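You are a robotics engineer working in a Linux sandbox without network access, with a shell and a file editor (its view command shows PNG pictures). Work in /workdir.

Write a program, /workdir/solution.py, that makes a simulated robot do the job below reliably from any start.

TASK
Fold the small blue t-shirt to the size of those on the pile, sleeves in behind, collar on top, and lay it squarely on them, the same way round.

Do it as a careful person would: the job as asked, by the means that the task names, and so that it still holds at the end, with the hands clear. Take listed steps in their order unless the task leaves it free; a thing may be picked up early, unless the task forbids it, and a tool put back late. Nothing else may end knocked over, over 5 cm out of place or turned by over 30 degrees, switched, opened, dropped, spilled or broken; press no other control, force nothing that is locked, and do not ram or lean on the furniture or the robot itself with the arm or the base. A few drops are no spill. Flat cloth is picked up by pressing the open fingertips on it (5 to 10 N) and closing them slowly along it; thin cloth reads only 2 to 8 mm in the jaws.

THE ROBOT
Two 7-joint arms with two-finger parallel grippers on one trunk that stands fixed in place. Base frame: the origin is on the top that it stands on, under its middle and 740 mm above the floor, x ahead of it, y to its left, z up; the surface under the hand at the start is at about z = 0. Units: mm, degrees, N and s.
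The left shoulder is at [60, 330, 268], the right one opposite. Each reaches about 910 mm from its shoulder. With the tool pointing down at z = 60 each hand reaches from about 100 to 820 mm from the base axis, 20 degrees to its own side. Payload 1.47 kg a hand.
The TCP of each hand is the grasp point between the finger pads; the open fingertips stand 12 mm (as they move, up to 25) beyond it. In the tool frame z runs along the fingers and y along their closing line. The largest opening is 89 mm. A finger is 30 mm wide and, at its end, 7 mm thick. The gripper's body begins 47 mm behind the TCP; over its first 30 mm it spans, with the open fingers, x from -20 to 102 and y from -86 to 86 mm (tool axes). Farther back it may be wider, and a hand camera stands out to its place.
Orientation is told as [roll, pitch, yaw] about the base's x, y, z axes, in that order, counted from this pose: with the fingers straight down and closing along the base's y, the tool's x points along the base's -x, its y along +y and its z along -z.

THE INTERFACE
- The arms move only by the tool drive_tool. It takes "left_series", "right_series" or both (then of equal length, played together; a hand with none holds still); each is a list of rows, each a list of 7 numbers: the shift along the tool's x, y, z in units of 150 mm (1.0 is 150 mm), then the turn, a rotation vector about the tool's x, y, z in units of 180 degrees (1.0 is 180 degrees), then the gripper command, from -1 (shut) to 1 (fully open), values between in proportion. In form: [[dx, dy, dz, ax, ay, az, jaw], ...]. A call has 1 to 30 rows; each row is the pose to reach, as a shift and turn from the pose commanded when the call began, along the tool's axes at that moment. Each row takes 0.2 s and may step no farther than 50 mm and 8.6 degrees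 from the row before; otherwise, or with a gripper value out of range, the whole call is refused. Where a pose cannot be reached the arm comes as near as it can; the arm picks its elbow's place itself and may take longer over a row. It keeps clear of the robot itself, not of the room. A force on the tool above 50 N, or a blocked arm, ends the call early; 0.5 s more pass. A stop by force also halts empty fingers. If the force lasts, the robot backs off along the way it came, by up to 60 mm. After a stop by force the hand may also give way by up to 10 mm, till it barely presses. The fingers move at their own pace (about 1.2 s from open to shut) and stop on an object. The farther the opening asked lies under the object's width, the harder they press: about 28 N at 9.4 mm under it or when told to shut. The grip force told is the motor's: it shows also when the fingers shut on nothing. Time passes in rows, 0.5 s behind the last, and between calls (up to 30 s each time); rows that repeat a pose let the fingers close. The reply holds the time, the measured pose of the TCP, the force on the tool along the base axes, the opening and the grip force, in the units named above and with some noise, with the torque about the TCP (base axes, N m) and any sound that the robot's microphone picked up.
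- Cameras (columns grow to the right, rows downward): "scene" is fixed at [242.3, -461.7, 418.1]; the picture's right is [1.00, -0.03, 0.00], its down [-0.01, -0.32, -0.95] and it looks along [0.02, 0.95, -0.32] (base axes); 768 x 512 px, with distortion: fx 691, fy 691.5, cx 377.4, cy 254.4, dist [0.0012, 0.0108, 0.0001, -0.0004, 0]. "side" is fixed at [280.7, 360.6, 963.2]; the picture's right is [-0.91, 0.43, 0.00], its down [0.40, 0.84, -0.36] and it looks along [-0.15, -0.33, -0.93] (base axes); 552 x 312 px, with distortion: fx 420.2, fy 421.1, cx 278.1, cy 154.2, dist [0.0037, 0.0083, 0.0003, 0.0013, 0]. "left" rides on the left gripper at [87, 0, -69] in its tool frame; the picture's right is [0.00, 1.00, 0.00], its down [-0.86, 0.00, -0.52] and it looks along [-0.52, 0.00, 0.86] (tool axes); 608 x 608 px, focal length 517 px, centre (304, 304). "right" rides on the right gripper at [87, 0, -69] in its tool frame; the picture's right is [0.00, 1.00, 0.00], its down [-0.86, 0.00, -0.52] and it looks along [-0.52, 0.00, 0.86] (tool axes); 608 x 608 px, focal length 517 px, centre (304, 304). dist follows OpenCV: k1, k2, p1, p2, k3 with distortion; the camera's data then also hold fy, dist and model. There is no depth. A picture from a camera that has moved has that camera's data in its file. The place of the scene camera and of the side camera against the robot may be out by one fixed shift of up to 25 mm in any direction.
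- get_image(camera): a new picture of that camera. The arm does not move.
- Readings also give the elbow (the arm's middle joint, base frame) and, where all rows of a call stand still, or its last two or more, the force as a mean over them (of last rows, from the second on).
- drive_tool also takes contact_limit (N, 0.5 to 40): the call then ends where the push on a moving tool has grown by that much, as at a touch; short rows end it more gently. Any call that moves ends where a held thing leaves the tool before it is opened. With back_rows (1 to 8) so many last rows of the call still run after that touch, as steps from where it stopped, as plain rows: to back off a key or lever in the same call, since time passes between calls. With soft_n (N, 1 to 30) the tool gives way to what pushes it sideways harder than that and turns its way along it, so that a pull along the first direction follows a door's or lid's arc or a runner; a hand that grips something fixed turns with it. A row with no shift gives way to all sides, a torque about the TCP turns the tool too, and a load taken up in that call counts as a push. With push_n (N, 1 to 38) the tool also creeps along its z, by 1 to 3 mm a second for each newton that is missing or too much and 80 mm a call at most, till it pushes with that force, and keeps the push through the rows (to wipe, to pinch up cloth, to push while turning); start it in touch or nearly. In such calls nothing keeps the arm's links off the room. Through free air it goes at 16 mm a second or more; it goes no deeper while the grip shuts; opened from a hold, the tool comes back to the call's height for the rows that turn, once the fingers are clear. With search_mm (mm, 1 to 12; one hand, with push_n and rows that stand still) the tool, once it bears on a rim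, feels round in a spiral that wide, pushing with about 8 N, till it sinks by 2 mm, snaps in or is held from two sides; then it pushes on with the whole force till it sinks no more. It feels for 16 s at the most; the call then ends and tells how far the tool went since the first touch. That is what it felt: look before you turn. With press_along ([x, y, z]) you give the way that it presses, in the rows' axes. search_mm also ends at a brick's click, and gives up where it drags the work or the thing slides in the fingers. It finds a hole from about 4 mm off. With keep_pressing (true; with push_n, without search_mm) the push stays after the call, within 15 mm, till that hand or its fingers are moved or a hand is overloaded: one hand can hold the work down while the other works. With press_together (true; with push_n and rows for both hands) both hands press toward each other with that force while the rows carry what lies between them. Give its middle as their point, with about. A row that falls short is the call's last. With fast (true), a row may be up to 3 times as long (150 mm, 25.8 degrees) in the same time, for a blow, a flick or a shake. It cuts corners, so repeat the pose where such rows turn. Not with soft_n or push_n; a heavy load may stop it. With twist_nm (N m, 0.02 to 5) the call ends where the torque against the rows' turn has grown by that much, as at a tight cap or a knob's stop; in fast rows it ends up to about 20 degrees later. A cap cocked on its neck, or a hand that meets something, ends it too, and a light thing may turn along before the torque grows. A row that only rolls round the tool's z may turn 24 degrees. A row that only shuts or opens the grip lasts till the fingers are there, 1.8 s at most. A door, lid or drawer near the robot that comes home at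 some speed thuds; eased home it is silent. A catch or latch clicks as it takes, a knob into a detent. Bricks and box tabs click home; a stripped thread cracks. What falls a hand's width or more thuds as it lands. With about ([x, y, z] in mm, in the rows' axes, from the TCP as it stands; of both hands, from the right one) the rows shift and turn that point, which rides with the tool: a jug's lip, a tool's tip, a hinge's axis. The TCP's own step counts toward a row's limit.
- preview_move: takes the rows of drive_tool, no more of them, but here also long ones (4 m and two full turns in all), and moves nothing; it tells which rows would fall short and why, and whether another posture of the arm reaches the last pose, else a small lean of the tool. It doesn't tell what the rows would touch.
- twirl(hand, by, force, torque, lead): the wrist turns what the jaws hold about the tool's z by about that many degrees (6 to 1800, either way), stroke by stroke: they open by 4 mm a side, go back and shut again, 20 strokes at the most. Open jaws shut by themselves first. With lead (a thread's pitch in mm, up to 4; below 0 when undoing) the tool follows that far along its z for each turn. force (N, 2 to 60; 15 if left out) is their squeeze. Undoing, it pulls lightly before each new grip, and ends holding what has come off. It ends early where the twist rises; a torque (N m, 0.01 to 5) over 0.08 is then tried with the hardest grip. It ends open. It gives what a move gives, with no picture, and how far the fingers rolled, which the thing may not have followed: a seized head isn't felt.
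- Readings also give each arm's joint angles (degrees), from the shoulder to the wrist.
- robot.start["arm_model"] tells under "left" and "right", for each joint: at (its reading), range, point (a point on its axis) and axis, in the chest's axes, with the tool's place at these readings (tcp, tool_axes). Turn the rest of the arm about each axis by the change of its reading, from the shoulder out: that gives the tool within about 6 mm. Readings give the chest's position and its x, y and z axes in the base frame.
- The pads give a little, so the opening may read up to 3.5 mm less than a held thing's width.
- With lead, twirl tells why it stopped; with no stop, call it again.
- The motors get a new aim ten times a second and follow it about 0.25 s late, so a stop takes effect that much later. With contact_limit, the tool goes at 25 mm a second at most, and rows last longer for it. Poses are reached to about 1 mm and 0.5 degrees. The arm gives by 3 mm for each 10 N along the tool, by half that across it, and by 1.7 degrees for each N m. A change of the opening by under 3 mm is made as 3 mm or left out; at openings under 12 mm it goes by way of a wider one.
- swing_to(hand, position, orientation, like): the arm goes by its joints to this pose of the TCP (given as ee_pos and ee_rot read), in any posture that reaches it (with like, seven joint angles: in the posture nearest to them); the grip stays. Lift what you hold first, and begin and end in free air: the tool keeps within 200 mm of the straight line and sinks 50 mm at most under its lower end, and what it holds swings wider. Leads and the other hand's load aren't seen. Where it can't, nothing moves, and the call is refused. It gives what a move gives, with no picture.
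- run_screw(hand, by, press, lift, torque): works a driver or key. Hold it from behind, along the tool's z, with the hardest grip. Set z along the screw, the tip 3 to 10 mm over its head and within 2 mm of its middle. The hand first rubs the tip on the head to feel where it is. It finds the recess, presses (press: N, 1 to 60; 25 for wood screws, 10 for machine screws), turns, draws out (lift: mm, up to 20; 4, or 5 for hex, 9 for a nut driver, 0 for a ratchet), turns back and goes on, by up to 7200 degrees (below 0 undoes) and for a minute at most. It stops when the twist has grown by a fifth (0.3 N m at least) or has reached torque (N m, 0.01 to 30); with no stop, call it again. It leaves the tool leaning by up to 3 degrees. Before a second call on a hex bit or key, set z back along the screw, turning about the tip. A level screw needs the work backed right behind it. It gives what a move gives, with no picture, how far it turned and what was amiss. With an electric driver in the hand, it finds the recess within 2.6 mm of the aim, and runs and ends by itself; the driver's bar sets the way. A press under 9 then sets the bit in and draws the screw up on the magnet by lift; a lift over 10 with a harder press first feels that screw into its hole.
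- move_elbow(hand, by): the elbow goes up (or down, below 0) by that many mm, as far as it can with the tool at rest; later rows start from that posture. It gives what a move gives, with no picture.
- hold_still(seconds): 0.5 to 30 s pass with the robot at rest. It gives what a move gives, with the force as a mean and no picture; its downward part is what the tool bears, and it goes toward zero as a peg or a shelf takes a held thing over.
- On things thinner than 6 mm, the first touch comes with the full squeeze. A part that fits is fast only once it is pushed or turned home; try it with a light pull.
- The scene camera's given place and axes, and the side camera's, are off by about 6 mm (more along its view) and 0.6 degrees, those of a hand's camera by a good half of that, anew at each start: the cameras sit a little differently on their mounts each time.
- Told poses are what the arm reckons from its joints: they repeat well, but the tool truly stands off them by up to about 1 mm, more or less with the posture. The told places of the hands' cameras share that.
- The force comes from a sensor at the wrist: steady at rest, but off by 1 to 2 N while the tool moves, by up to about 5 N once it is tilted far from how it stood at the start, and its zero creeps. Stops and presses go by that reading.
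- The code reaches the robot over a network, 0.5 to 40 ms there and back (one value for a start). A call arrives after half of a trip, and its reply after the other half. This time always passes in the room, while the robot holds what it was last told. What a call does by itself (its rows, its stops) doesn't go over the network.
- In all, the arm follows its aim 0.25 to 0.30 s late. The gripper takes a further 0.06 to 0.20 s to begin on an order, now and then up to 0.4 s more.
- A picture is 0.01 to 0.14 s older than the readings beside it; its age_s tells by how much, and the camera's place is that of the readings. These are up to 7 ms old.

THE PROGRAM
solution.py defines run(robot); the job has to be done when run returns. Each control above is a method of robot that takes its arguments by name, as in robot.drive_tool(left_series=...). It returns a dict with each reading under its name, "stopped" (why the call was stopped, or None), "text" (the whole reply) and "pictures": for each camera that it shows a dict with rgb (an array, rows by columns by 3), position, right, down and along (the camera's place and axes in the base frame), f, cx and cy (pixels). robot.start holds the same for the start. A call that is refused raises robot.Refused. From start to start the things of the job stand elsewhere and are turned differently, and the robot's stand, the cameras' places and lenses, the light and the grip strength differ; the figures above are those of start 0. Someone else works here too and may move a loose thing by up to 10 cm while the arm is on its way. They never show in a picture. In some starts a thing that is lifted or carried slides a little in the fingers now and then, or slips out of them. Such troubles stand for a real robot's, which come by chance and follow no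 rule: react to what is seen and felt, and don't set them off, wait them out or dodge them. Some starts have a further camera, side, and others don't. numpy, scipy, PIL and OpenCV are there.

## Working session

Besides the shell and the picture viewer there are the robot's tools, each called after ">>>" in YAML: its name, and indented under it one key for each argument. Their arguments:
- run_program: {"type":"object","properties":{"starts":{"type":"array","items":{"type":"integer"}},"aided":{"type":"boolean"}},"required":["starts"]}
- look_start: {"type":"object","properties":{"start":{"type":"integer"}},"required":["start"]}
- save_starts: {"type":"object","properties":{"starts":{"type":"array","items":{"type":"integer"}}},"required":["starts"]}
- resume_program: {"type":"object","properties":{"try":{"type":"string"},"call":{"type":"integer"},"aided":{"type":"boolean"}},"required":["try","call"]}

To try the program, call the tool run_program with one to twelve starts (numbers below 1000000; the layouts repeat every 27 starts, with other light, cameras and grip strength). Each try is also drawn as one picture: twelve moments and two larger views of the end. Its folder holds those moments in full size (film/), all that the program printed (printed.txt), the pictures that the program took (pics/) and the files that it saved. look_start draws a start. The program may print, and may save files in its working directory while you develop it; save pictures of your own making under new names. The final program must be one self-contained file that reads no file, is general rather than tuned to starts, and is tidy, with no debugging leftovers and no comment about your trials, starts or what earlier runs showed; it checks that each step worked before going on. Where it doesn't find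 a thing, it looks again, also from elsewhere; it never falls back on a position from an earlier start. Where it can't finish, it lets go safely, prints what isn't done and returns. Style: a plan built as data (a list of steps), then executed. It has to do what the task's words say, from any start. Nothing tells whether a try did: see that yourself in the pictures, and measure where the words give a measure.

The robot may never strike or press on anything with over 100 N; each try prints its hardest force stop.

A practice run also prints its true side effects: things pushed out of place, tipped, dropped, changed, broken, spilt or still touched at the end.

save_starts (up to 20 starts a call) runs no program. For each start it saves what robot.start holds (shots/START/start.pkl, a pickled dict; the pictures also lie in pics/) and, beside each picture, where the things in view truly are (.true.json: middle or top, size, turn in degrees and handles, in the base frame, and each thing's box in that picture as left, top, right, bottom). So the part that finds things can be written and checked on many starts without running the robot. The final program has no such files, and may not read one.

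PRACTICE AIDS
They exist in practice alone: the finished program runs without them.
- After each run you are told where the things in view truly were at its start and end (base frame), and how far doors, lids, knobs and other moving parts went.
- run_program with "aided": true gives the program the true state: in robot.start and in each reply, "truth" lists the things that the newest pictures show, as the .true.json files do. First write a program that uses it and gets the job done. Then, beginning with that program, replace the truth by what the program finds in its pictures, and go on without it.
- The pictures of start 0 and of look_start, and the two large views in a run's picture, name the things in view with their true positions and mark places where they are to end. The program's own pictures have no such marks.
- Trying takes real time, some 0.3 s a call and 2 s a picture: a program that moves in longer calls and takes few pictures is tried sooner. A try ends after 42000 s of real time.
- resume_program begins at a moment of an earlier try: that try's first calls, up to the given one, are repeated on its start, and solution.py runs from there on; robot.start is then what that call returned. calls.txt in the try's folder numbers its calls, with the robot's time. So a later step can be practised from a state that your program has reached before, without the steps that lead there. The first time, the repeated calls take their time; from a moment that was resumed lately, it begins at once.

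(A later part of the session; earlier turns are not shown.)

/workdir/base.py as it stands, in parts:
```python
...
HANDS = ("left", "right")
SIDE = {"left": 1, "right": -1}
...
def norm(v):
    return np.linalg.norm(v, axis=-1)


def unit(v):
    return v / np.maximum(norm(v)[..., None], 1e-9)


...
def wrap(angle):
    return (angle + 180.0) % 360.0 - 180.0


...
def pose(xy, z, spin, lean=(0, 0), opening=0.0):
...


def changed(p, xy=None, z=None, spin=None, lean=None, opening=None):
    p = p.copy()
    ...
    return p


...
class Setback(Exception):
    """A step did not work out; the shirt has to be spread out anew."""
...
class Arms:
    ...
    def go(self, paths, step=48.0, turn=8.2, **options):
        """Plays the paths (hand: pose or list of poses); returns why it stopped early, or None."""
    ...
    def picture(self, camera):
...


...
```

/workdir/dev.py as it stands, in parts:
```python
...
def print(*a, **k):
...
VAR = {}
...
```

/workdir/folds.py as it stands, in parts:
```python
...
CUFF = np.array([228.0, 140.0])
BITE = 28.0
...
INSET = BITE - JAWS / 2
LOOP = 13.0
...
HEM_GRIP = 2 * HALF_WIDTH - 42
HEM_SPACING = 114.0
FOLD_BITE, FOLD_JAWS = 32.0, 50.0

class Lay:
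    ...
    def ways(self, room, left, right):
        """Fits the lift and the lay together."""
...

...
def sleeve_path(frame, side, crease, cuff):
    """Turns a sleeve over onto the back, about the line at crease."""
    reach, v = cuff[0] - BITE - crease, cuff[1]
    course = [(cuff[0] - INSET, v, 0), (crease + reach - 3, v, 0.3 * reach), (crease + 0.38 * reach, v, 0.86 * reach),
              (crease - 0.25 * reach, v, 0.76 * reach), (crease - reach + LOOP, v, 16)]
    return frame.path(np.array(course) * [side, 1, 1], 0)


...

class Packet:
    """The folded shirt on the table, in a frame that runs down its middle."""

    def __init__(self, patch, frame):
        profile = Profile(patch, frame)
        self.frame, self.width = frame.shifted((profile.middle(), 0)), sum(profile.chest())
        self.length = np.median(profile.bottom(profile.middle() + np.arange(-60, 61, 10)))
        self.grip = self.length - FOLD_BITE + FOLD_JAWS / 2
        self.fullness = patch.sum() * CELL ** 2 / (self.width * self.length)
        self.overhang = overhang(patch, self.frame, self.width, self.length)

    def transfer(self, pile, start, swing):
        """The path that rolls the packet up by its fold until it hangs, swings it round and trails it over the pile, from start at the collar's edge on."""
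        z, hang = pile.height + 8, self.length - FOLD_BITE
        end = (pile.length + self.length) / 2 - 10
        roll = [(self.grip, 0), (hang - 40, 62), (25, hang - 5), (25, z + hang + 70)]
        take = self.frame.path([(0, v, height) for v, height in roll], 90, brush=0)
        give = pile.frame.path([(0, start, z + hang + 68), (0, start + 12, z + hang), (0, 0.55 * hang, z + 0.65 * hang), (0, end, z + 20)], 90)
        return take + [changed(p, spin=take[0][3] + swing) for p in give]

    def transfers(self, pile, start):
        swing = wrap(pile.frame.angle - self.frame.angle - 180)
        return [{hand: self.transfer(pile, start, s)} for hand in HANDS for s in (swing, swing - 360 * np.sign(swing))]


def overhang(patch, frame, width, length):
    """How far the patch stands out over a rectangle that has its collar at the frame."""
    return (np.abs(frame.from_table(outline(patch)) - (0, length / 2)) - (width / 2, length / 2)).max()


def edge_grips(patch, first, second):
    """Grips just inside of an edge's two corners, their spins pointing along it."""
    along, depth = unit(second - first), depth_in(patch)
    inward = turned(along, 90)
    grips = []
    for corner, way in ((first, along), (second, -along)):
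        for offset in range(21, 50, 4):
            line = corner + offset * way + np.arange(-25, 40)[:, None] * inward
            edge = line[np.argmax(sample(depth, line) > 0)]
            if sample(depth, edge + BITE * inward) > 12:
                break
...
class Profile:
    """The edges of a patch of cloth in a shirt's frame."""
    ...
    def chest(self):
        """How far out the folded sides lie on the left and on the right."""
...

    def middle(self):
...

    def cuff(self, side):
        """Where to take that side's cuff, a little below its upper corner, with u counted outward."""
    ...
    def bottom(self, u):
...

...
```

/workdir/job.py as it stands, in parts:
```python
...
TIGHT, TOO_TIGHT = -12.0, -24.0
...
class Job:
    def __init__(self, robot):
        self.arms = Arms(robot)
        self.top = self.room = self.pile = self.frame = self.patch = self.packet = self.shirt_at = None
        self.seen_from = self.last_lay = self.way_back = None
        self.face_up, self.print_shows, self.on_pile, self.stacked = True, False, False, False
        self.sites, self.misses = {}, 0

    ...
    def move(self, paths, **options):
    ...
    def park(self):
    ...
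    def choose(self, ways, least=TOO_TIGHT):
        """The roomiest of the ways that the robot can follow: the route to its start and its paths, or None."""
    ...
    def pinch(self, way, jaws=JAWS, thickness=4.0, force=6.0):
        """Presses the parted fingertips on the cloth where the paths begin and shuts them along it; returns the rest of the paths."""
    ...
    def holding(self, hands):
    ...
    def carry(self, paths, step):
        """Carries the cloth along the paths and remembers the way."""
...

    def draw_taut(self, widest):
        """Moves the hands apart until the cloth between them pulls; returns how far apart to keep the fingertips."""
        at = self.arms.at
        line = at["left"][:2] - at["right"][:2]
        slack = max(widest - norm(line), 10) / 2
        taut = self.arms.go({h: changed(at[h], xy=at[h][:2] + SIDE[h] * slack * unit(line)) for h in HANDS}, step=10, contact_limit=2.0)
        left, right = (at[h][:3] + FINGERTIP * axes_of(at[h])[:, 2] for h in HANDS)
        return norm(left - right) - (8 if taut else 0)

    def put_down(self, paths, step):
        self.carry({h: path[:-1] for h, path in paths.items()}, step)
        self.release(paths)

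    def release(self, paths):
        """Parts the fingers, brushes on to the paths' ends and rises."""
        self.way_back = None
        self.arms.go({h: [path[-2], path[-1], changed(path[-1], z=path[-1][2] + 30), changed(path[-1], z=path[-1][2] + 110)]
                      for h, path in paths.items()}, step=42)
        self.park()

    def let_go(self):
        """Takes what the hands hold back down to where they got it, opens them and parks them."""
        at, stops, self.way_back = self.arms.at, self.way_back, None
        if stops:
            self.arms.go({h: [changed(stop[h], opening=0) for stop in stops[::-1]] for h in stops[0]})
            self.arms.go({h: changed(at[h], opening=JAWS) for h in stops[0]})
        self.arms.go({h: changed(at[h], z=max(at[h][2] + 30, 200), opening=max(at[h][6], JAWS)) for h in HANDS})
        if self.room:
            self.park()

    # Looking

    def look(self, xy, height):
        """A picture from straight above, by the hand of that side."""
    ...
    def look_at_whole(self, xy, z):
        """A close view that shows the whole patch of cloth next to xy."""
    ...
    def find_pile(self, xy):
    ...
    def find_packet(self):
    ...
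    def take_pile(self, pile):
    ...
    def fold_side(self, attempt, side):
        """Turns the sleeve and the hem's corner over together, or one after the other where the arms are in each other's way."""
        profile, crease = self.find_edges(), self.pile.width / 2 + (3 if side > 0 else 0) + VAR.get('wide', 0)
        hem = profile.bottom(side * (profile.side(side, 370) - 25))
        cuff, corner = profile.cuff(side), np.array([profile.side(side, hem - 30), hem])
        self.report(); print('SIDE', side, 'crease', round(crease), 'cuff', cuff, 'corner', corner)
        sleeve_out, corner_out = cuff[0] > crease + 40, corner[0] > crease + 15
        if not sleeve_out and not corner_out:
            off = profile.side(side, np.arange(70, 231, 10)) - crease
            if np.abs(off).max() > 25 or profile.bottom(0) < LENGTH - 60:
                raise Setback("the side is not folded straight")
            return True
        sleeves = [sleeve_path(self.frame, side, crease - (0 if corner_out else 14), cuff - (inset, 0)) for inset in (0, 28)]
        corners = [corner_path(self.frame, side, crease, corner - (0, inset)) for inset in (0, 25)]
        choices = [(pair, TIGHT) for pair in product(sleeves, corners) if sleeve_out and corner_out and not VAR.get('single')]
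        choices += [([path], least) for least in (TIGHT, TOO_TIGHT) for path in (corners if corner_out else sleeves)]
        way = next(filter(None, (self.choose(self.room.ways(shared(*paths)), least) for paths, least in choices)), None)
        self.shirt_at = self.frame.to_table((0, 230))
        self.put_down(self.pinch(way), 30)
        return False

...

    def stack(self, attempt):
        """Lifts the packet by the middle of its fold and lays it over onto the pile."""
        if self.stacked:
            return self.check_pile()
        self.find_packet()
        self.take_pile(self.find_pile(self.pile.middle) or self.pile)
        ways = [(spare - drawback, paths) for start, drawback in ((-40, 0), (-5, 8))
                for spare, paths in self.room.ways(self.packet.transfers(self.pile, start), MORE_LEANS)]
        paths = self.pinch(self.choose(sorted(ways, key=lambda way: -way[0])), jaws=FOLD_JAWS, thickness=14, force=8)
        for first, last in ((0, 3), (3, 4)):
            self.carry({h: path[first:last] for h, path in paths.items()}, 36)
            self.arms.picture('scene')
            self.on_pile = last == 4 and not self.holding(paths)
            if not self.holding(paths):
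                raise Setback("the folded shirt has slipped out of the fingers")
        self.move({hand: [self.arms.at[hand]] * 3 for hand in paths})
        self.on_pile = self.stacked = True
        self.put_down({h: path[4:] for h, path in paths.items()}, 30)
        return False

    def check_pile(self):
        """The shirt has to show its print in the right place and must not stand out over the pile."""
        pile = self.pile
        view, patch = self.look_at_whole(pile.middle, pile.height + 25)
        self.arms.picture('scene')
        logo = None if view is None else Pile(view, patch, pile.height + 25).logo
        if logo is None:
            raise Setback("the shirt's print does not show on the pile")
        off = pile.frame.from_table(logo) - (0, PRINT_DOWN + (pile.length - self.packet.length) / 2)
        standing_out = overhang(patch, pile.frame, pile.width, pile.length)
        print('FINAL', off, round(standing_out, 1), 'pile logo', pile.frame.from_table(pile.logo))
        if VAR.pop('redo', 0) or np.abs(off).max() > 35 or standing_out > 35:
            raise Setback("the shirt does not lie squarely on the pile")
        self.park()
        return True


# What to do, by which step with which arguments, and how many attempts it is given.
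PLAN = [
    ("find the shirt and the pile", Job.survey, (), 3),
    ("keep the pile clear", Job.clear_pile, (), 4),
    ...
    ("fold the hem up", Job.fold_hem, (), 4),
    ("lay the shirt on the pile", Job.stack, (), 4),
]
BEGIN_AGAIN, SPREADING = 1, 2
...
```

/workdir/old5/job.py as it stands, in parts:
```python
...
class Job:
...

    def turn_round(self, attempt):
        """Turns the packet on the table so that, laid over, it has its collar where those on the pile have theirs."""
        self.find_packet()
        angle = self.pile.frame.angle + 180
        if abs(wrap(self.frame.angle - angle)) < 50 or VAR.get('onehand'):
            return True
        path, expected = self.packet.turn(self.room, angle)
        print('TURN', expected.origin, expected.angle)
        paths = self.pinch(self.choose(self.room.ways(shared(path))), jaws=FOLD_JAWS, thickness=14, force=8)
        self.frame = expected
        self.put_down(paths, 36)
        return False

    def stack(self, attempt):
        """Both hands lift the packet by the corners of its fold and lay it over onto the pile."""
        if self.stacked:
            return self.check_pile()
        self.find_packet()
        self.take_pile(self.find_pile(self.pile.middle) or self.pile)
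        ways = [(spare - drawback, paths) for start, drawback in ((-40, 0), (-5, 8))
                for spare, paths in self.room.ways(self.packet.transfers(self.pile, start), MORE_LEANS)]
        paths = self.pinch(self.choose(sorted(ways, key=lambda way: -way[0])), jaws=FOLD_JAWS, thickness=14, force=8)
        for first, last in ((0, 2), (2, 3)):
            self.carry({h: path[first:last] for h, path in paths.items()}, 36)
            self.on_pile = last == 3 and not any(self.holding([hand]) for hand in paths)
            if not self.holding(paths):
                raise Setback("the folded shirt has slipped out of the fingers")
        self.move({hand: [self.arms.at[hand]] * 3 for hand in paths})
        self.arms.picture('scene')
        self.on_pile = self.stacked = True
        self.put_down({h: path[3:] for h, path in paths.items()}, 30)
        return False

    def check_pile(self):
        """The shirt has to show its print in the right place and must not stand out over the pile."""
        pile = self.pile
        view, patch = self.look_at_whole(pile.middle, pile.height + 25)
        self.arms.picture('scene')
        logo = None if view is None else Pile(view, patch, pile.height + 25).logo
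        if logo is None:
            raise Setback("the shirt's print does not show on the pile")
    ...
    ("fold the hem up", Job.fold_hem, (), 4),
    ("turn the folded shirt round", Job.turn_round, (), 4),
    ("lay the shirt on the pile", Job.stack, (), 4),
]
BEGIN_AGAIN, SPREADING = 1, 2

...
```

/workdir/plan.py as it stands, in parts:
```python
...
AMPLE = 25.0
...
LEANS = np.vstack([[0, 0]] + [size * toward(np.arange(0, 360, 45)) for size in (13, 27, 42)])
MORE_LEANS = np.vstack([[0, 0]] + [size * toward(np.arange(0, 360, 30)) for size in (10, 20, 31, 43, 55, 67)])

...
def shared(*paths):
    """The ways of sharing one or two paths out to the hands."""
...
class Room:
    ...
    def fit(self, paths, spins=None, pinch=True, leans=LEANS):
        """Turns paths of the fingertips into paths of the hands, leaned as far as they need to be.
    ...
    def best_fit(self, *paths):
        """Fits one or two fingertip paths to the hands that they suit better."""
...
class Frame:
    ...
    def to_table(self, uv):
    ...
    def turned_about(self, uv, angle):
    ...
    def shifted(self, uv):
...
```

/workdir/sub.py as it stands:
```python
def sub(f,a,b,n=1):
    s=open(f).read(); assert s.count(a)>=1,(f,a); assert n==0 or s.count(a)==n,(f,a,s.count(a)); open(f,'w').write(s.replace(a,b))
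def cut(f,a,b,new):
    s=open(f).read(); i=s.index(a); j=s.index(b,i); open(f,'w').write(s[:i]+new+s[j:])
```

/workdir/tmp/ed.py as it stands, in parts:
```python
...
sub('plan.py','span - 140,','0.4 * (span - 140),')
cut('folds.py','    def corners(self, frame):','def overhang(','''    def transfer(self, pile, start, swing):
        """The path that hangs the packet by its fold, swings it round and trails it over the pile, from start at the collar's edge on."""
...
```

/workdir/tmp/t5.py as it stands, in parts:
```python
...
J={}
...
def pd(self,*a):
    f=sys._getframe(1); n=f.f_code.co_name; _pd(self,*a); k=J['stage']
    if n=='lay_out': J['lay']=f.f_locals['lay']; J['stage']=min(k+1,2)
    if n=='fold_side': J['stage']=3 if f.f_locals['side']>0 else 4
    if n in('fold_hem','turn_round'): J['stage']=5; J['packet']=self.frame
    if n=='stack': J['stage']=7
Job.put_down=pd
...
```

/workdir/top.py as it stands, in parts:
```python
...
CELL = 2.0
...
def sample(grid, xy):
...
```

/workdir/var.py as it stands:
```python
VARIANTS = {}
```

```bash
cd /workdir; mkdir -p old7; cp base.py top.py plan.py folds.py job.py old7/; python3 - <<'EOF'
from sub import *
cut('folds.py','class Packet:','def overhang(','''class Packet:
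    """The folded shirt on the table, in a frame that runs down its middle."""

    def __init__(self, patch, frame):
        rough = Profile(patch, frame)
        self.frame, self.width = frame.shifted((rough.middle(), 0)), sum(rough.chest())
        self.profile = Profile(patch, self.frame)
        self.length = np.median(self.profile.bottom(np.arange(-60, 61, 10)))
        self.fullness = patch.sum() * CELL ** 2 / (self.width * self.length)
        self.overhang = overhang(patch, self.frame, self.width, self.length)

    def grip(self, u):
        """The v at which a hand stands to pinch the fold."""
        return self.profile.bottom(u) - FOLD_BITE + FOLD_JAWS / 2

    def lift(self, frame, u):
        """The path that takes the packet, lying in this frame, by its fold at u and lifts it until it hangs."""
        hang = self.length - FOLD_BITE
        return frame.path([(u, self.grip(u), 0), (u, 0.8 * hang, 0.7 * hang), (u, 0.7 * hang, hang + 125)], 90, brush=0)

    def turns(self, room, angle):
        """Ways for one hand to draw the packet round by the middle of its fold, until its collar points about that way.

        Each is the fingertip's path and the frame in which it ends; the best comes first."""
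        turns, grip = [], self.grip(0)
        corners = [(u * self.width / 2, v * self.length) for u in (-1, 1) for v in (0, 0.5, 1)]
        full = (angle - self.frame.angle) % 360
        pulls = [(0, 0), *product((70, 140, 210), (0, 2, 4, 6))]
        for turn, (pull, when) in product((full, full - 25, full - 335, full - 360), pulls):
            frames = [self.frame, self.frame.shifted((0, 5))]
            for k in range(8):
                frames += [frames[-1].shifted((0, pull))] * bool(pull and k == when)
                frames.append(frames[-1].turned_about((0, grip - 140), turn / 8))
            path = [pose(f.to_table((0, grip)), 12 * (i > 0), f.angle + 90) for i, f in enumerate(frames)]
            path += frames[-1].path([(0, grip, 12), (0, grip + 30, 10)], 90)[1:]
            frames.append(frames[-1].shifted((0, 30)))
            lying = min(sample(room.free, f.to_table(corners)).min() for f in frames[2:])
            if lying > -40:
                taking = room.fit({h: self.lift(frames[-1].shifted((0, 20)), -SIDE[h] * FOLD_SPACING / 2)[:2] for h in HANDS})[0]
                parts = [room.best_fit(path)[0], min(lying + 5, AMPLE), taking]
                merit = min(parts) + 0.3 * np.mean(parts) - 0.01 * (pull + abs(turn)) - 0.1 * abs(wrap(frames[-1].angle - angle))
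                turns.append((merit, path, frames[-1]))
        return [entry[1:] for entry in sorted(turns, key=lambda entry: -entry[0])]

    def transfer(self, pile, u, start, short):
        """The path that hangs the packet by its fold, at u, and trails it over the pile from start on, ending short of its place."""
        z, hang = pile.height + 8, self.length - FOLD_BITE
        end = (pile.length + self.length) / 2 - 20 - short
        take = self.lift(self.frame, -u)
        course = [(start, z + hang + 57), (start + 12, z + hang - 10 - min(short, 50)), (0.48 * end, z + 0.62 * (hang - short)), (end, z + 20)]
        give = pile.frame.path([(u, v, height) for v, height in course], 90)
        return take + [changed(p, spin=take[0][3] + wrap(pile.frame.angle - self.frame.angle - 180)) for p in give]


''')
sub('folds.py','HEM_SPACING = 114.0\n','HEM_SPACING, FOLD_SPACING = 114.0, 100.0\n')
sub('folds.py','''    reach, v = cuff[0] - BITE - crease, cuff[1]
    course = [(cuff[0] - INSET, v, 0), (crease + reach - 3, v, 0.3 * reach), (crease + 0.38 * reach, v, 0.86 * reach),
              (crease - 0.25 * reach, v, 0.76 * reach), (crease - reach + LOOP, v, 16)]
''','''    reach, v, end = cuff[0] - BITE - crease, cuff[1], max(cuff[1], min(cuff[1] + 25, CUFF[1] - 10))
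    course = [(cuff[0] - INSET, v, 0), (crease + reach - 3, v, 0.3 * reach), (crease + 0.38 * reach, (v + end) / 2, 0.86 * reach),
              (crease - 0.25 * reach, end, 0.76 * reach), (crease - reach + LOOP, end, 16)]
''')
sub('plan.py','(10, 20, 31, 43, 55, 67)','(10, 20, 31, 43, 55, 67, 78)')
sub('job.py',"self.pile.width / 2 + (3 if side > 0 else 0) + VAR.get('wide', 0)","self.pile.width / 2 - 1")
cut('job.py','    def put_down(self','    def let_go(self','''    def put_down(self, paths, step):
        self.carry({h: path[:-1] for h, path in paths.items()}, step)
        self.release(paths)

    def release(self, paths):
        """Parts the fingers, brushes on to the paths' ends, rises and parks."""
        self.way_back = None
        self.arms.go({h: [path[-2], path[-1], changed(path[-1], z=path[-1][2] + 30), changed(path[-1], z=path[-1][2] + 110)]
                      for h, path in paths.items()}, step=42)
        if self.taut:
            self.come_free()
        self.park()

    def come_free(self):
        """Taut cloth may stay hooked on parted fingers: gives it slack, and feels that the hands can move apart."""
        for _ in range(3):
            self.arms.go(self.apart(-50, rise=30))
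            if not self.arms.go(self.apart(100), contact_limit=5.0):
                break
            print('HOOKED')
            self.arms.go(self.apart(-60, rise=90))
        self.taut = False

''')
cut('job.py','    def draw_taut(self','        left, right = (at[h][:3]','''    def apart(self, by, rise=0.0):
        """The hands' poses, so much farther from each other."""
        at = self.arms.at
        way = unit(at["left"][:2] - at["right"][:2])
        return {h: changed(at[h], xy=at[h][:2] + SIDE[h] * by / 2 * way, z=at[h][2] + rise) for h in HANDS}

    def draw_taut(self, widest):
        """Moves the hands apart until the cloth between them pulls; returns how far apart to keep the fingertips."""
        at = self.arms.at
        self.taut = True
        taut = self.arms.go(self.apart(max(widest - norm(at["left"][:2] - at["right"][:2]), 10)), step=10, contact_limit=2.0)
''')
sub('job.py','''        if self.room:
            self.park()
''','''        if self.taut:
            self.come_free()
        if self.room:
            self.park()
''')
sub('job.py','''        self.face_up, self.print_shows, self.on_pile, self.stacked = True, False, False, False
''','''        self.face_up, self.short = True, 0
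        self.print_shows = self.on_pile = self.stacked = self.taut = False
''')
cut('job.py','    def stack(self, attempt):','    def check_pile(self):','''    def turn_round(self, attempt):
        """Turns the packet on the table so that, laid over, it has its collar where those on the pile have theirs."""
        self.find_packet()
        angle = self.pile.frame.angle + 180
        if abs(wrap(self.frame.angle - angle)) < 50:
            return True
        for path, expected in self.packet.turns(self.room, angle)[:4]:
            print('TURN', expected.origin, expected.angle)
            way = self.choose(self.room.ways(shared(path)), TIGHT)
            if way:
                paths = self.pinch(way, jaws=FOLD_JAWS, thickness=14, force=8)
                self.frame = expected
                self.put_down(paths, 36)
                return False
        raise Setback("there is no room to turn the shirt")

    def way_to_pile(self):
        """The way for both hands; where one cannot follow to the end, they lay the shirt short of its place."""
        half = VAR.get('half', FOLD_SPACING / 2)
        edge = self.packet.width / 2 - 20
        for least, self.short in product((0, TIGHT), (0, 50, 100, 140)):
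            shares = [{h: self.packet.transfer(self.pile, u, start, self.short) for h, u in zip(HANDS, grips)}
                      for grips, start in (((half, -half), -35), ((edge, -half), -5))]
            way = next(filter(None, (self.choose(self.room.ways([share], MORE_LEANS), least) for share in shares)), None)
            if way:
                print('SHORT', self.short)
                return way
        return None

    def stack(self, attempt):
        """Both hands lift the packet by its fold and lay it over onto the pile."""
        if self.stacked:
            return True
        self.find_packet()
        self.take_pile(self.find_pile(self.pile.middle) or self.pile)
        paths = self.pinch(self.way_to_pile(), jaws=FOLD_JAWS, thickness=14, force=8)
        for first, last in ((0, 2), (2, 3)):
            self.carry({h: path[first:last] for h, path in paths.items()}, 36)
            self.arms.picture('scene')
            self.on_pile = last == 3 and not any(self.holding([hand]) for hand in paths)
            if not self.holding(paths):
                raise Setback("the folded shirt has slipped out of the fingers")
        self.move({hand: [self.arms.at[hand]] * 2 for hand in paths})
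        self.on_pile = self.stacked = True
        self.put_down({h: path[3:] for h, path in paths.items()}, 30)
        return False

    def settle(self, attempt):
        """Draws the shirt by its fold into its place, if it lies short of that."""
        pile = self.pile
        off = self.check_pile()
        if off[1] > -16 or attempt == 2:
            self.park()
            return True
        fold, z = (pile.length + self.packet.length) / 2 + 4, pile.height + 8
        grip = fold - FOLD_BITE + FOLD_JAWS / 2
        path = pile.frame.path([(off[0], grip + off[1], z - 8), (off[0], grip + off[1] + 8, z + 14), (0, grip - 14, z + 14)], 90)
        self.put_down(self.pinch(self.choose(self.room.ways(shared(path), MORE_LEANS)), jaws=FOLD_JAWS, thickness=24, force=8), 24)
        return False

''')
cut('job.py',"        if VAR.pop('redo', 0) or","\n\n# What to do","        return off\n")
sub('job.py','''    ("lay the shirt on the pile", Job.stack, (), 4),
''','''    ("turn the folded shirt round", Job.turn_round, (), 4),
    ("lay the shirt on the pile", Job.stack, (), 4),
    ("draw it into place", Job.settle, (), 3),
''')
sub('job.py','view, patch = self.look_at_whole(pile.middle, pile.height + 25)','view, patch = self.look_at_whole(pile.frame.to_table((0, pile.length / 2 - self.short / 2)), pile.height + 25)')
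sub('tmp/t5.py',"if n=='stack': J['stage']=7","if n=='stack': J['stage']=7")
EOF
./mk.sh base.py top.py plan.py folds.py job.py var.py; (python3 tmp/t5.py 2 4 10 25 12 18 14 0 5 20 21 22 24 > tmp/a.txt &  python3 tmp/t5.py 1 3 6 7 8 9 11 13 16 17 19 23 26 > tmp/b.txt; wait); cat tmp/a.txt tmp/b.txt | cut -d'[' -f1 | cut -c1-200; for s in 2 4 10 25 12 18 14 0 5 20 21 22 8; do echo $s $(grep -E "^(TURN|SHORT)" tmp/log$s.txt) $(grep -B1 ^SHORT tmp/log$s.txt | head -1); done
```

```text
2 cpu 39 sim 131 F:11 L:11.25 F:11 L:11.25 F:23 F:25 F:22 F:25 N:-21 N:-19 N:0 F:8 F:
4 cpu 38 sim 129 F:11 L:11.25 F:11 L:11.25 F:23 F:25 F:22 F:25 N:-20 F:1 F:
10 cpu 39 sim 129 F:11 L:11.25 F:11 L:11.25 F:20 F:25 F:22 F:25 N:-9 N:-16 N:-3 N:0 F:11 F:
25 cpu 38 sim 131 F:8 L:7.75 F:8 L:7.75 F:25 F:25 F:21 F:25 F:6 F:
12 cpu 37 sim 128 F:12 L:11.5 F:12 L:11.5 F:25 F:25 F:22 F:25 F:6 F:
18 cpu 37 sim 128 F:12 L:11.5 F:12 L:11.5 F:25 F:25 F:22 F:25 F:6 F:
14 cpu 35 sim 128 F:12 L:11.5 F:12 L:11.5 F:25 F:25 F:22 F:25 F:6 F:
0 cpu 41 sim 134 F:-5 L:-11.0 F:-5 L:-10.3 N:-127 N:-127 N:-99 N:-99 F:22 N:-12 F:-11 F:9 F:18 F:6 F:
5 cpu 40 sim 129 F:4 L:4.0 F:4 L:4.0 N:-164 N:-163 N:-158 N:-158 F:18 F:10 F:10 F:22 F:6 F:
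20 cpu 35 sim 133 F:4 L:4.0 F:4 L:4.0 F:23 F:15 F:17 F:22 F:6 F:
21 cpu 32 sim 128 F:9 L:11.5 F:12 L:11.5 F:25 F:25 F:22 F:25 F:6 F:
22 cpu 37 sim 131 F:12 L:11.5 F:12 L:11.5 F:25 F:20 F:22 F:25 F:6 F:
24 cpu 35 sim 125 F:11 L:11.25 F:11 L:11.25 F:25 F:25 F:22 F:25 F:12 F:
1 cpu 38 sim 130 F:8 L:7.75 F:8 L:7.75 F:25 F:21 F:21 F:25 F:7 F:
3 cpu 38 sim 126 F:11 L:11.25 F:11 L:11.25 F:25 F:24 F:22 F:25 F:14 F:
6 cpu 37 sim 130 F:8 L:7.75 F:8 L:7.75 F:25 F:25 F:19 F:25 F:11 F:
7 cpu 40 sim 130 F:4 L:4.0 F:4 L:1.482 F:25 F:10 F:16 F:25 F:18 F:
8 cpu 35 sim 126 F:11 L:11.25 F:11 L:11.25 F:25 F:25 F:22 F:25 F:11 F:
9 cpu 39 sim 130 F:0 L:0.701 F:0 L:2.212 F:9 F:25 F:11 F:25 F:20 F:
11 cpu 40 sim 130 F:-10 L:-9.14 F:-10 L:0.635 N:-241 N:-239 N:-236 N:-233 F:15 F:2 F:7 F:18 F:10 F:
13 cpu 39 sim 132 F:4 L:4.816 F:4 L:5.676 F:8 F:24 F:11 F:22 F:21 F:
16 cpu 38 sim 130 F:-2 L:-0.64 F:-2 L:1.393 F:25 F:15 F:12 F:22 F:14 F:
17 cpu 33 sim 130 F:8 L:7.75 F:8 L:7.75 F:19 F:25 F:22 F:25 F:14 F:
19 cpu 32 sim 130 F:8 L:7.75 F:8 L:7.75 F:25 F:25 F:21 F:25 F:12 F:
23 cpu 39 sim 131 F:0 L:0.942 F:0 L:2.385 F:11 F:25 F:11 F:25 F:17 F:
26 cpu 36 sim 130 F:6 L:6.705 F:6 L:7.75 F:25 F:24 F:19 F:25 F:14 F:
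2 TURN [433.5 -97.9] -158.9253995851422 SHORT 50 FIT 8 0.0 {'left': [[603, 37, 24, -69, 0, 0, 0], [149, -494, 124, -69, -34, -58, 30]], 'right': [[648, -81, 28, -69, -11, 28, 0], [179, -621, 114, -69, 0, 0, 30]]}
4 TURN [364.5 -60.6] 165.1184987843305 SHORT 0 FIT 1 0.0 {'left': [[581, -50, 24, 75, 0, -1, 0], [178, -415, 119, 75, -10, -17, 30]], 'right': [[553, -162, 24, -105, 0, 0, 0], [145, -533, 114, -105, 0, 0, 30]]}
10 TURN [427.3 -82.5] -178.8080450250563 SHORT 100 FIT 11 0.0 {'left': [[634, -25, 26, 91, 0, -7, 0], [208, -422, 117, 83, 0, -20, 30]], 'right': [[636, -128, 24, -89, 0, 0, 0], [210, -530, 112, -89, 0, 0, 30]]}
25 TURN [413.8 -94.5] -156.97656481739466 SHORT 0 FIT 6 0.0 {'left': [[580, 42, 28, -67, 10, -23, 0], [218, -488, 123, -67, 0, -43, 30]], 'right': [[626, -65, 27, -67, -5, 12, 0], [257, -596, 114, -67, 0, 0, 30]]}
12 TURN [343.4 -2.5] -166.96774578195513 SHORT 0 FIT 6 0.0 {'left': [[533, 102, 28, -77, 5, -20, 0], [177, -328, 125, -77, -48, -28, 30]], 'right': [[557, -11, 27, -77, -4, 17, 0], [187, -443, 120, -77, -10, 17, 30]]}
18 TURN [414.4 -8.6] -155.01298666141818 SHORT 0 FIT 6 0.0 {'left': [[577, 131, 28, -65, 8, -17, 0], [173, -364, 124, -65, -37, -22, 30]], 'right': [[626, 26, 28, -65, -8, 18, 0], [201, -475, 123, -65, 0, 31, 30]]}
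14 TURN [352.1 -11.6] -155.13480856020223 SHORT 0 FIT 6 0.0 {'left': [[516, 129, 28, -65, 8, -17, 0], [173, -305, 123, -65, -37, -22, 30]], 'right': [[563, 24, 28, -65, -8, 17, 0], [201, -416, 122, -65, 0, 31, 30]]}
0 TURN [324.1 271. ] 174.92211536081584 SHORT 0 FIT 6 0.0 {'left': [[534, 313, 28, -95, -2, -25, 0], [179, -95, 119, -70, 10, -17, 30]], 'right': [[526, 197, 27, -95, 1, 14, 0], [224, -200, 121, -70, -17, 10, 30]]}
5 TURN [429.1 315.1] 153.08840631345447 SHORT 0 FIT 6 0.0 {'left': [[639, 270, 26, 63, -5, -9, 0], [160, 118, 124, 63, -37, -22, 30]], 'right': [[585, 168, 28, 63, 13, 25, 0], [104, 13, 121, 63, -10, 17, 30]]}
20 TURN [451.1 106.9] -220.06683540557776 SHORT 0 FIT 6 0.0 {'left': [[646, 19, 28, 50, -12, -15, 0], [244, -75, 119, 25, -37, -22, 30]], 'right': [[572, -69, 28, 50, 12, 15, 0], [137, -122, 118, 25, 5, -9, 30]]}
21 TURN [386. -5.1] -156.97780615380643 SHORT 0 FIT 6 0.0 {'left': [[552, 132, 28, -67, 10, -24, 0], [218, -350, 117, -67, 0, -10, 30]], 'right': [[597, 25, 27, -67, -5, 12, 0], [257, -459, 122, -67, 0, 31, 30]]}
22 TURN [386. -6.4] -165.06443923363437 SHORT 0 FIT 6 0.0 {'left': [[570, 104, 28, -75, 5, -18, 0], [237, -366, 120, -75, 0, -20, 30]], 'right': [[600, -8, 28, -75, -5, 19, 0], [263, -479, 120, -75, 0, 20, 30]]}
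8 TURN [437.3 115.8] 157.0635429691852 SHORT 0 FIT 11 0.0 {'left': [[648, 85, 26, 67, -3, -7, 0], [355, -197, 114, 67, 0, 0, 30]], 'right': [[608, -10, 24, -113, 0, 0, 0], [316, -293, 117, -113, 0, 10, 30]]}
```

```bash
cd /workdir && ls && wc -l base.py top.py plan.py folds.py job.py var.py dev.py && cat var.py && ls runs | tail -5
```

```text
air.py
base.py
dev.py
e1.py
e2.py
e3.py
e4.py
e5.py
e6.py
e7.py
ex.py
fake.py
fin.py
folds.py
job.py
kin.py
lib0.py
mk.sh
mv.py
old
old2
old3
old4
old5
old6
old7
pics
plan.py
runs
sheet.py
shots
sm.py
solution.py
start0
stg.py
sub.py
summ.py
tmp
top.py
tv.py
var.py
vis0.py
  243 base.py
  123 top.py
  197 plan.py
  306 folds.py
  581 job.py
    1 var.py
   47 dev.py
 1498 total
VARIANTS = {}
018_start72
018_start73
018_start75
018_start76
018_start78
```

```bash
cd /workdir && cat base.py
```

```text
import re
from itertools import combinations, permutations, product

import cv2
import numpy as np
from scipy import ndimage
from scipy.optimize import least_squares
from scipy.spatial import cKDTree
from scipy.spatial.transform import Rotation

HANDS = ("left", "right")
SIDE = {"left": 1, "right": -1}
OTHER = {"left": "right", "right": "left"}
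TOOL_DOWN = np.diag([-1.0, 1.0, -1.0])
CAMERA_IN_TOOL = np.array([87.0, 0.0, -69.0])
CAMERA_SLANT = 31.1
OPEN = 89.0
BASES = {"left": np.array([60.0, 330.0, 268.0]), "right": np.array([60.0, -330.0, 268.0])}


def norm(v):
    return np.linalg.norm(v, axis=-1)


def unit(v):
    return v / np.maximum(norm(v)[..., None], 1e-9)


def heading(v):
    v = np.asarray(v, float)
    return np.degrees(np.arctan2(v[..., 1], v[..., 0]))


def toward(angle):
    return np.stack([np.cos(np.radians(angle)), np.sin(np.radians(angle))], -1)


def wrap(angle):
    return (angle + 180.0) % 360.0 - 180.0


def turned(v, angle):
    c, s = toward(angle)
    return np.asarray(v, float) @ np.array([[c, s], [-s, c]])


def tip_length(opening):
    """How far the fingertips stand beyond the TCP."""
    return np.sqrt(55.0 ** 2 - (opening / 2 - 9) ** 2) - 30.0


# A pose is [x, y, z, spin, lean x, lean y, opening]: spin is the heading of the hand's camera
# side, lean the angle from straight down times the way that the fingers point.

def pose(xy, z, spin, lean=(0, 0), opening=0.0):
    return np.array([xy[0], xy[1], z, spin, lean[0], lean[1], opening], float)


def changed(p, xy=None, z=None, spin=None, lean=None, opening=None):
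    p = p.copy()
    for where, value in ((slice(0, 2), xy), (2, z), (3, spin), (slice(4, 6), lean), (6, opening)):
        if value is not None:
            p[where] = value
    return p


def axes_of(poses):
    """The tool's axes as columns, for one pose or an array of them."""
    flat = np.radians(np.reshape(poses, (-1, 7)))
    zero = np.zeros(len(flat))
    turn = Rotation.from_rotvec(np.c_[flat[:, 5], -flat[:, 4], zero]) * Rotation.from_rotvec(np.c_[zero, zero, flat[:, 3] + np.pi])
    return (turn.as_matrix() @ TOOL_DOWN).reshape(np.shape(poses)[:-1] + (3, 3))


def bearing(hand, xy):
    return heading(np.asarray(xy)[..., :2] - BASES[hand][:2])


def eye(position, spin, pitch):
    """Pose that puts the camera at position, looking pitch degrees from straight down, over the fingers."""
    p = pose((0, 0), 0, spin, toward(spin) * (CAMERA_SLANT - pitch), OPEN)
    p[:3] = np.asarray(position, float) - axes_of(p) @ CAMERA_IN_TOOL
    return p


PARKED = {hand: pose((310, 330 * SIDE[hand]), 480, 0, opening=OPEN) for hand in HANDS}
PARKED_JOINTS = [0, -34, 0, 105, 0, 110, 0]


class Setback(Exception):
    """A step did not work out; the shirt has to be spread out anew."""


class Miss(Exception):
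    """The hands did not get to the cloth or caught none; the step can be tried again."""


class Arms:
    """Moves the hands through poses and keeps what was last commanded."""

    def __init__(self, robot):
        self.robot = robot
        self.reply = robot.start
        self.at = {}
        for hand in HANDS:
            opening = self.opening(hand)
            self.at[hand] = pose((0, 0), 0, 0, opening=0.0 if opening < 12 else opening)
            self.adopt(hand)

    def opening(self, hand):
        return self.reply[hand + "_opening"]

    def force(self, hand):
        return np.array(self.reply[hand + "_ft_force"])

    def position(self, hand):
        return np.array(self.reply[hand + "_ee_pos"], float)

    def adopt(self, hand):
        """Takes the measured pose as the commanded one."""
        turn = Rotation.from_euler("xyz", self.reply[hand + "_ee_rot"], degrees=True).as_matrix()
        z = (turn @ TOOL_DOWN)[:, 2]
        lean = unit(z[:2]) * np.degrees(np.arccos(np.clip(-z[2], -1, 1)))
        upright = cv2.Rodrigues(np.radians([-lean[1], lean[0], 0.0]))[0] @ turn
        place = self.position(hand)
        if self.force(hand)[2] > 3:
            place[2] -= 0.3 * self.force(hand)[2]
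        wound = bearing(hand, place) + SIDE[hand] * self.reply[hand + "_joint angles"][6]
        spin = wound + wrap(heading(upright[:, 0]) + 180 - wound)
        self.at[hand] = pose(place, place[2], spin, lean, self.at[hand][6])

    def rows(self, paths, step, turn):
        """Cuts the paths, which pass their way points together, into rows."""
        last = {h: self.at[h] for h in paths}
        rows = {h: [] for h in paths}
        for k in range(max(map(len, paths.values()))):
            goal = {h: path[min(k, len(path) - 1)] for h, path in paths.items()}
            count = 1
            for h in paths:
                d = goal[h] - last[h]
                angle = np.hypot(d[3], np.linalg.norm(d[4:6]))
                while True:
                    count = max(count, int(np.ceil(max(np.linalg.norm(d[:3]) / step, angle / turn) - 1e-6)))
                    frames = axes_of(np.linspace(last[h], goal[h], count + 1))
                    cosine = min(np.trace(a.T @ b) for a, b in zip(frames, frames[1:])) / 2 - 0.5
                    if cosine > np.cos(np.radians(turn + 0.2)):
                        break
                    count += 1
            for h in paths:
                rows[h] += [last[h] + (goal[h] - last[h]) * i / count for i in range(1, count + 1)]
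            last = goal
        return rows

    def series(self, rows, winding=False):
        """Poses as the rows of one call; winding counts their turns on past a half turn."""
        series = {}
        for hand, poses in rows.items():
            poses, frame = np.array(poses), axes_of(self.at[hand])
            turns = Rotation.from_matrix(frame.T @ axes_of(poses)).as_rotvec() / np.pi
            for i in range(1, len(turns) if winding else 0):
                turns[i] = min((turns[i], turns[i] - 2 * unit(turns[i])), key=lambda turn: norm(turn - turns[i - 1]))
            jaws = np.clip(2 * poses[:, 6] / OPEN - 1, -1, 1)
            series[hand + "_series"] = np.c_[(poses[:, :3] - self.at[hand][:3]) @ frame / 150, turns, jaws].tolist()
        return series

    def shortfall(self, paths):
        """By how many mm and degrees the robot expects to fall short of the paths."""
        rows = {h: poses[:30] for h, poses in self.rows(paths, 600.0, 70.0).items()}
        try:
            text = self.robot.preview_move(**self.series(rows, winding=True))["text"]
        except self.robot.Refused as e:
            print('PREVIEW refused', e)
            return 0.0
        if "fall short" in text: print('PREVIEW', text[:200].replace('\n', ' / '))
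        figures = re.findall(r"short by ([\d.]+) mm and ([\d.]+) degrees", text)
        return max([float(mm) + float(degrees) for mm, degrees in figures], default=50.0 * ("fall short" in text))

    def go(self, paths, step=48.0, turn=8.2, **options):
        """Plays the paths (hand: pose or list of poses); returns why it stopped early, or None."""
        rows = self.rows({h: p if isinstance(p, list) else [p] for h, p in paths.items()}, step, turn)
        for first in range(0, len(next(iter(rows.values()))), 30):
            part = {hand: poses[first:first + 30] for hand, poses in rows.items()}
            self.reply = self.robot.drive_tool(**self.series(part), **options)
            stopped = self.reply["stopped"]
            for hand, poses in part.items():
                self.at[hand] = poses[-1].copy()
                short = f"{hand} hand out of reach" in self.reply["text"]
                if stopped or short or "push_n" in options or norm(self.at[hand][:3] - self.position(hand)) > 8:
                    self.adopt(hand)
            if stopped:
                return stopped
        return None

    def parked(self, hand):
        return norm(self.position(hand) - PARKED[hand][:3]) < 15

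    def straighten(self, hand):
        """Swings an arm into its parked posture if it has got stuck on the way or holds its elbow out of line."""
        joints = self.reply[hand + "_joint angles"]
        if self.parked(hand) and abs(self.reply[hand + "_elbow"][1] - BASES[hand][1]) < 45 and joints[5] > 0:
            return
        try:
            self.reply = self.robot.swing_to(hand=hand, position=PARKED[hand][:3].tolist(), orientation=[0, 0, 180], like=PARKED_JOINTS)
        except self.robot.Refused as e:
            print('SWING refused', e)
            return
        self.adopt(hand)

    def picture(self, camera):
        return self.robot.get_image(camera=camera)["pictures"][camera]


def project(picture, points):
    d = np.asarray(points, float) - picture["position"]
    depth = np.maximum(d @ picture["along"], 1e-3)
    return np.stack([picture["cx"] + picture["f"] * (d @ picture["right"]) / depth,
                     picture["cy"] + picture["f"] * (d @ picture["down"]) / depth], -1)


def on_plane(picture, pixels, z):
    pixels = np.asarray(pixels, float)
    rays = (picture["along"] + (pixels[..., :1] - picture["cx"]) / picture["f"] * picture["right"]
            + (pixels[..., 1:] - picture["cy"]) / picture["f"] * picture["down"])
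    return (picture["position"] + rays * (z - picture["position"][2]) / rays[..., 2:])[..., :2]


def finger_shade():
    mask = np.zeros((608, 608), np.uint8)
    left = np.array([[0, 445], [30, 383], [92, 383], [128, 495], [92, 608], [0, 608]])
    cv2.fillPoly(mask, [left, np.array([[608, 445], [572, 383], [490, 383], [457, 490], [495, 608], [608, 608]])], 1)
    return mask.astype(bool)


FINGERS = finger_shade()


def disc(radius):
    return cv2.getStructuringElement(cv2.MORPH_ELLIPSE, (2 * radius + 1, 2 * radius + 1))


def blueness(rgb, blur):
    smooth = cv2.GaussianBlur(rgb.astype(np.float32), (0, 0), blur)
    return (smooth[..., 2] - smooth[..., 0]) / (smooth[..., 2] + smooth[..., 0] + 12), smooth.max(2)
```

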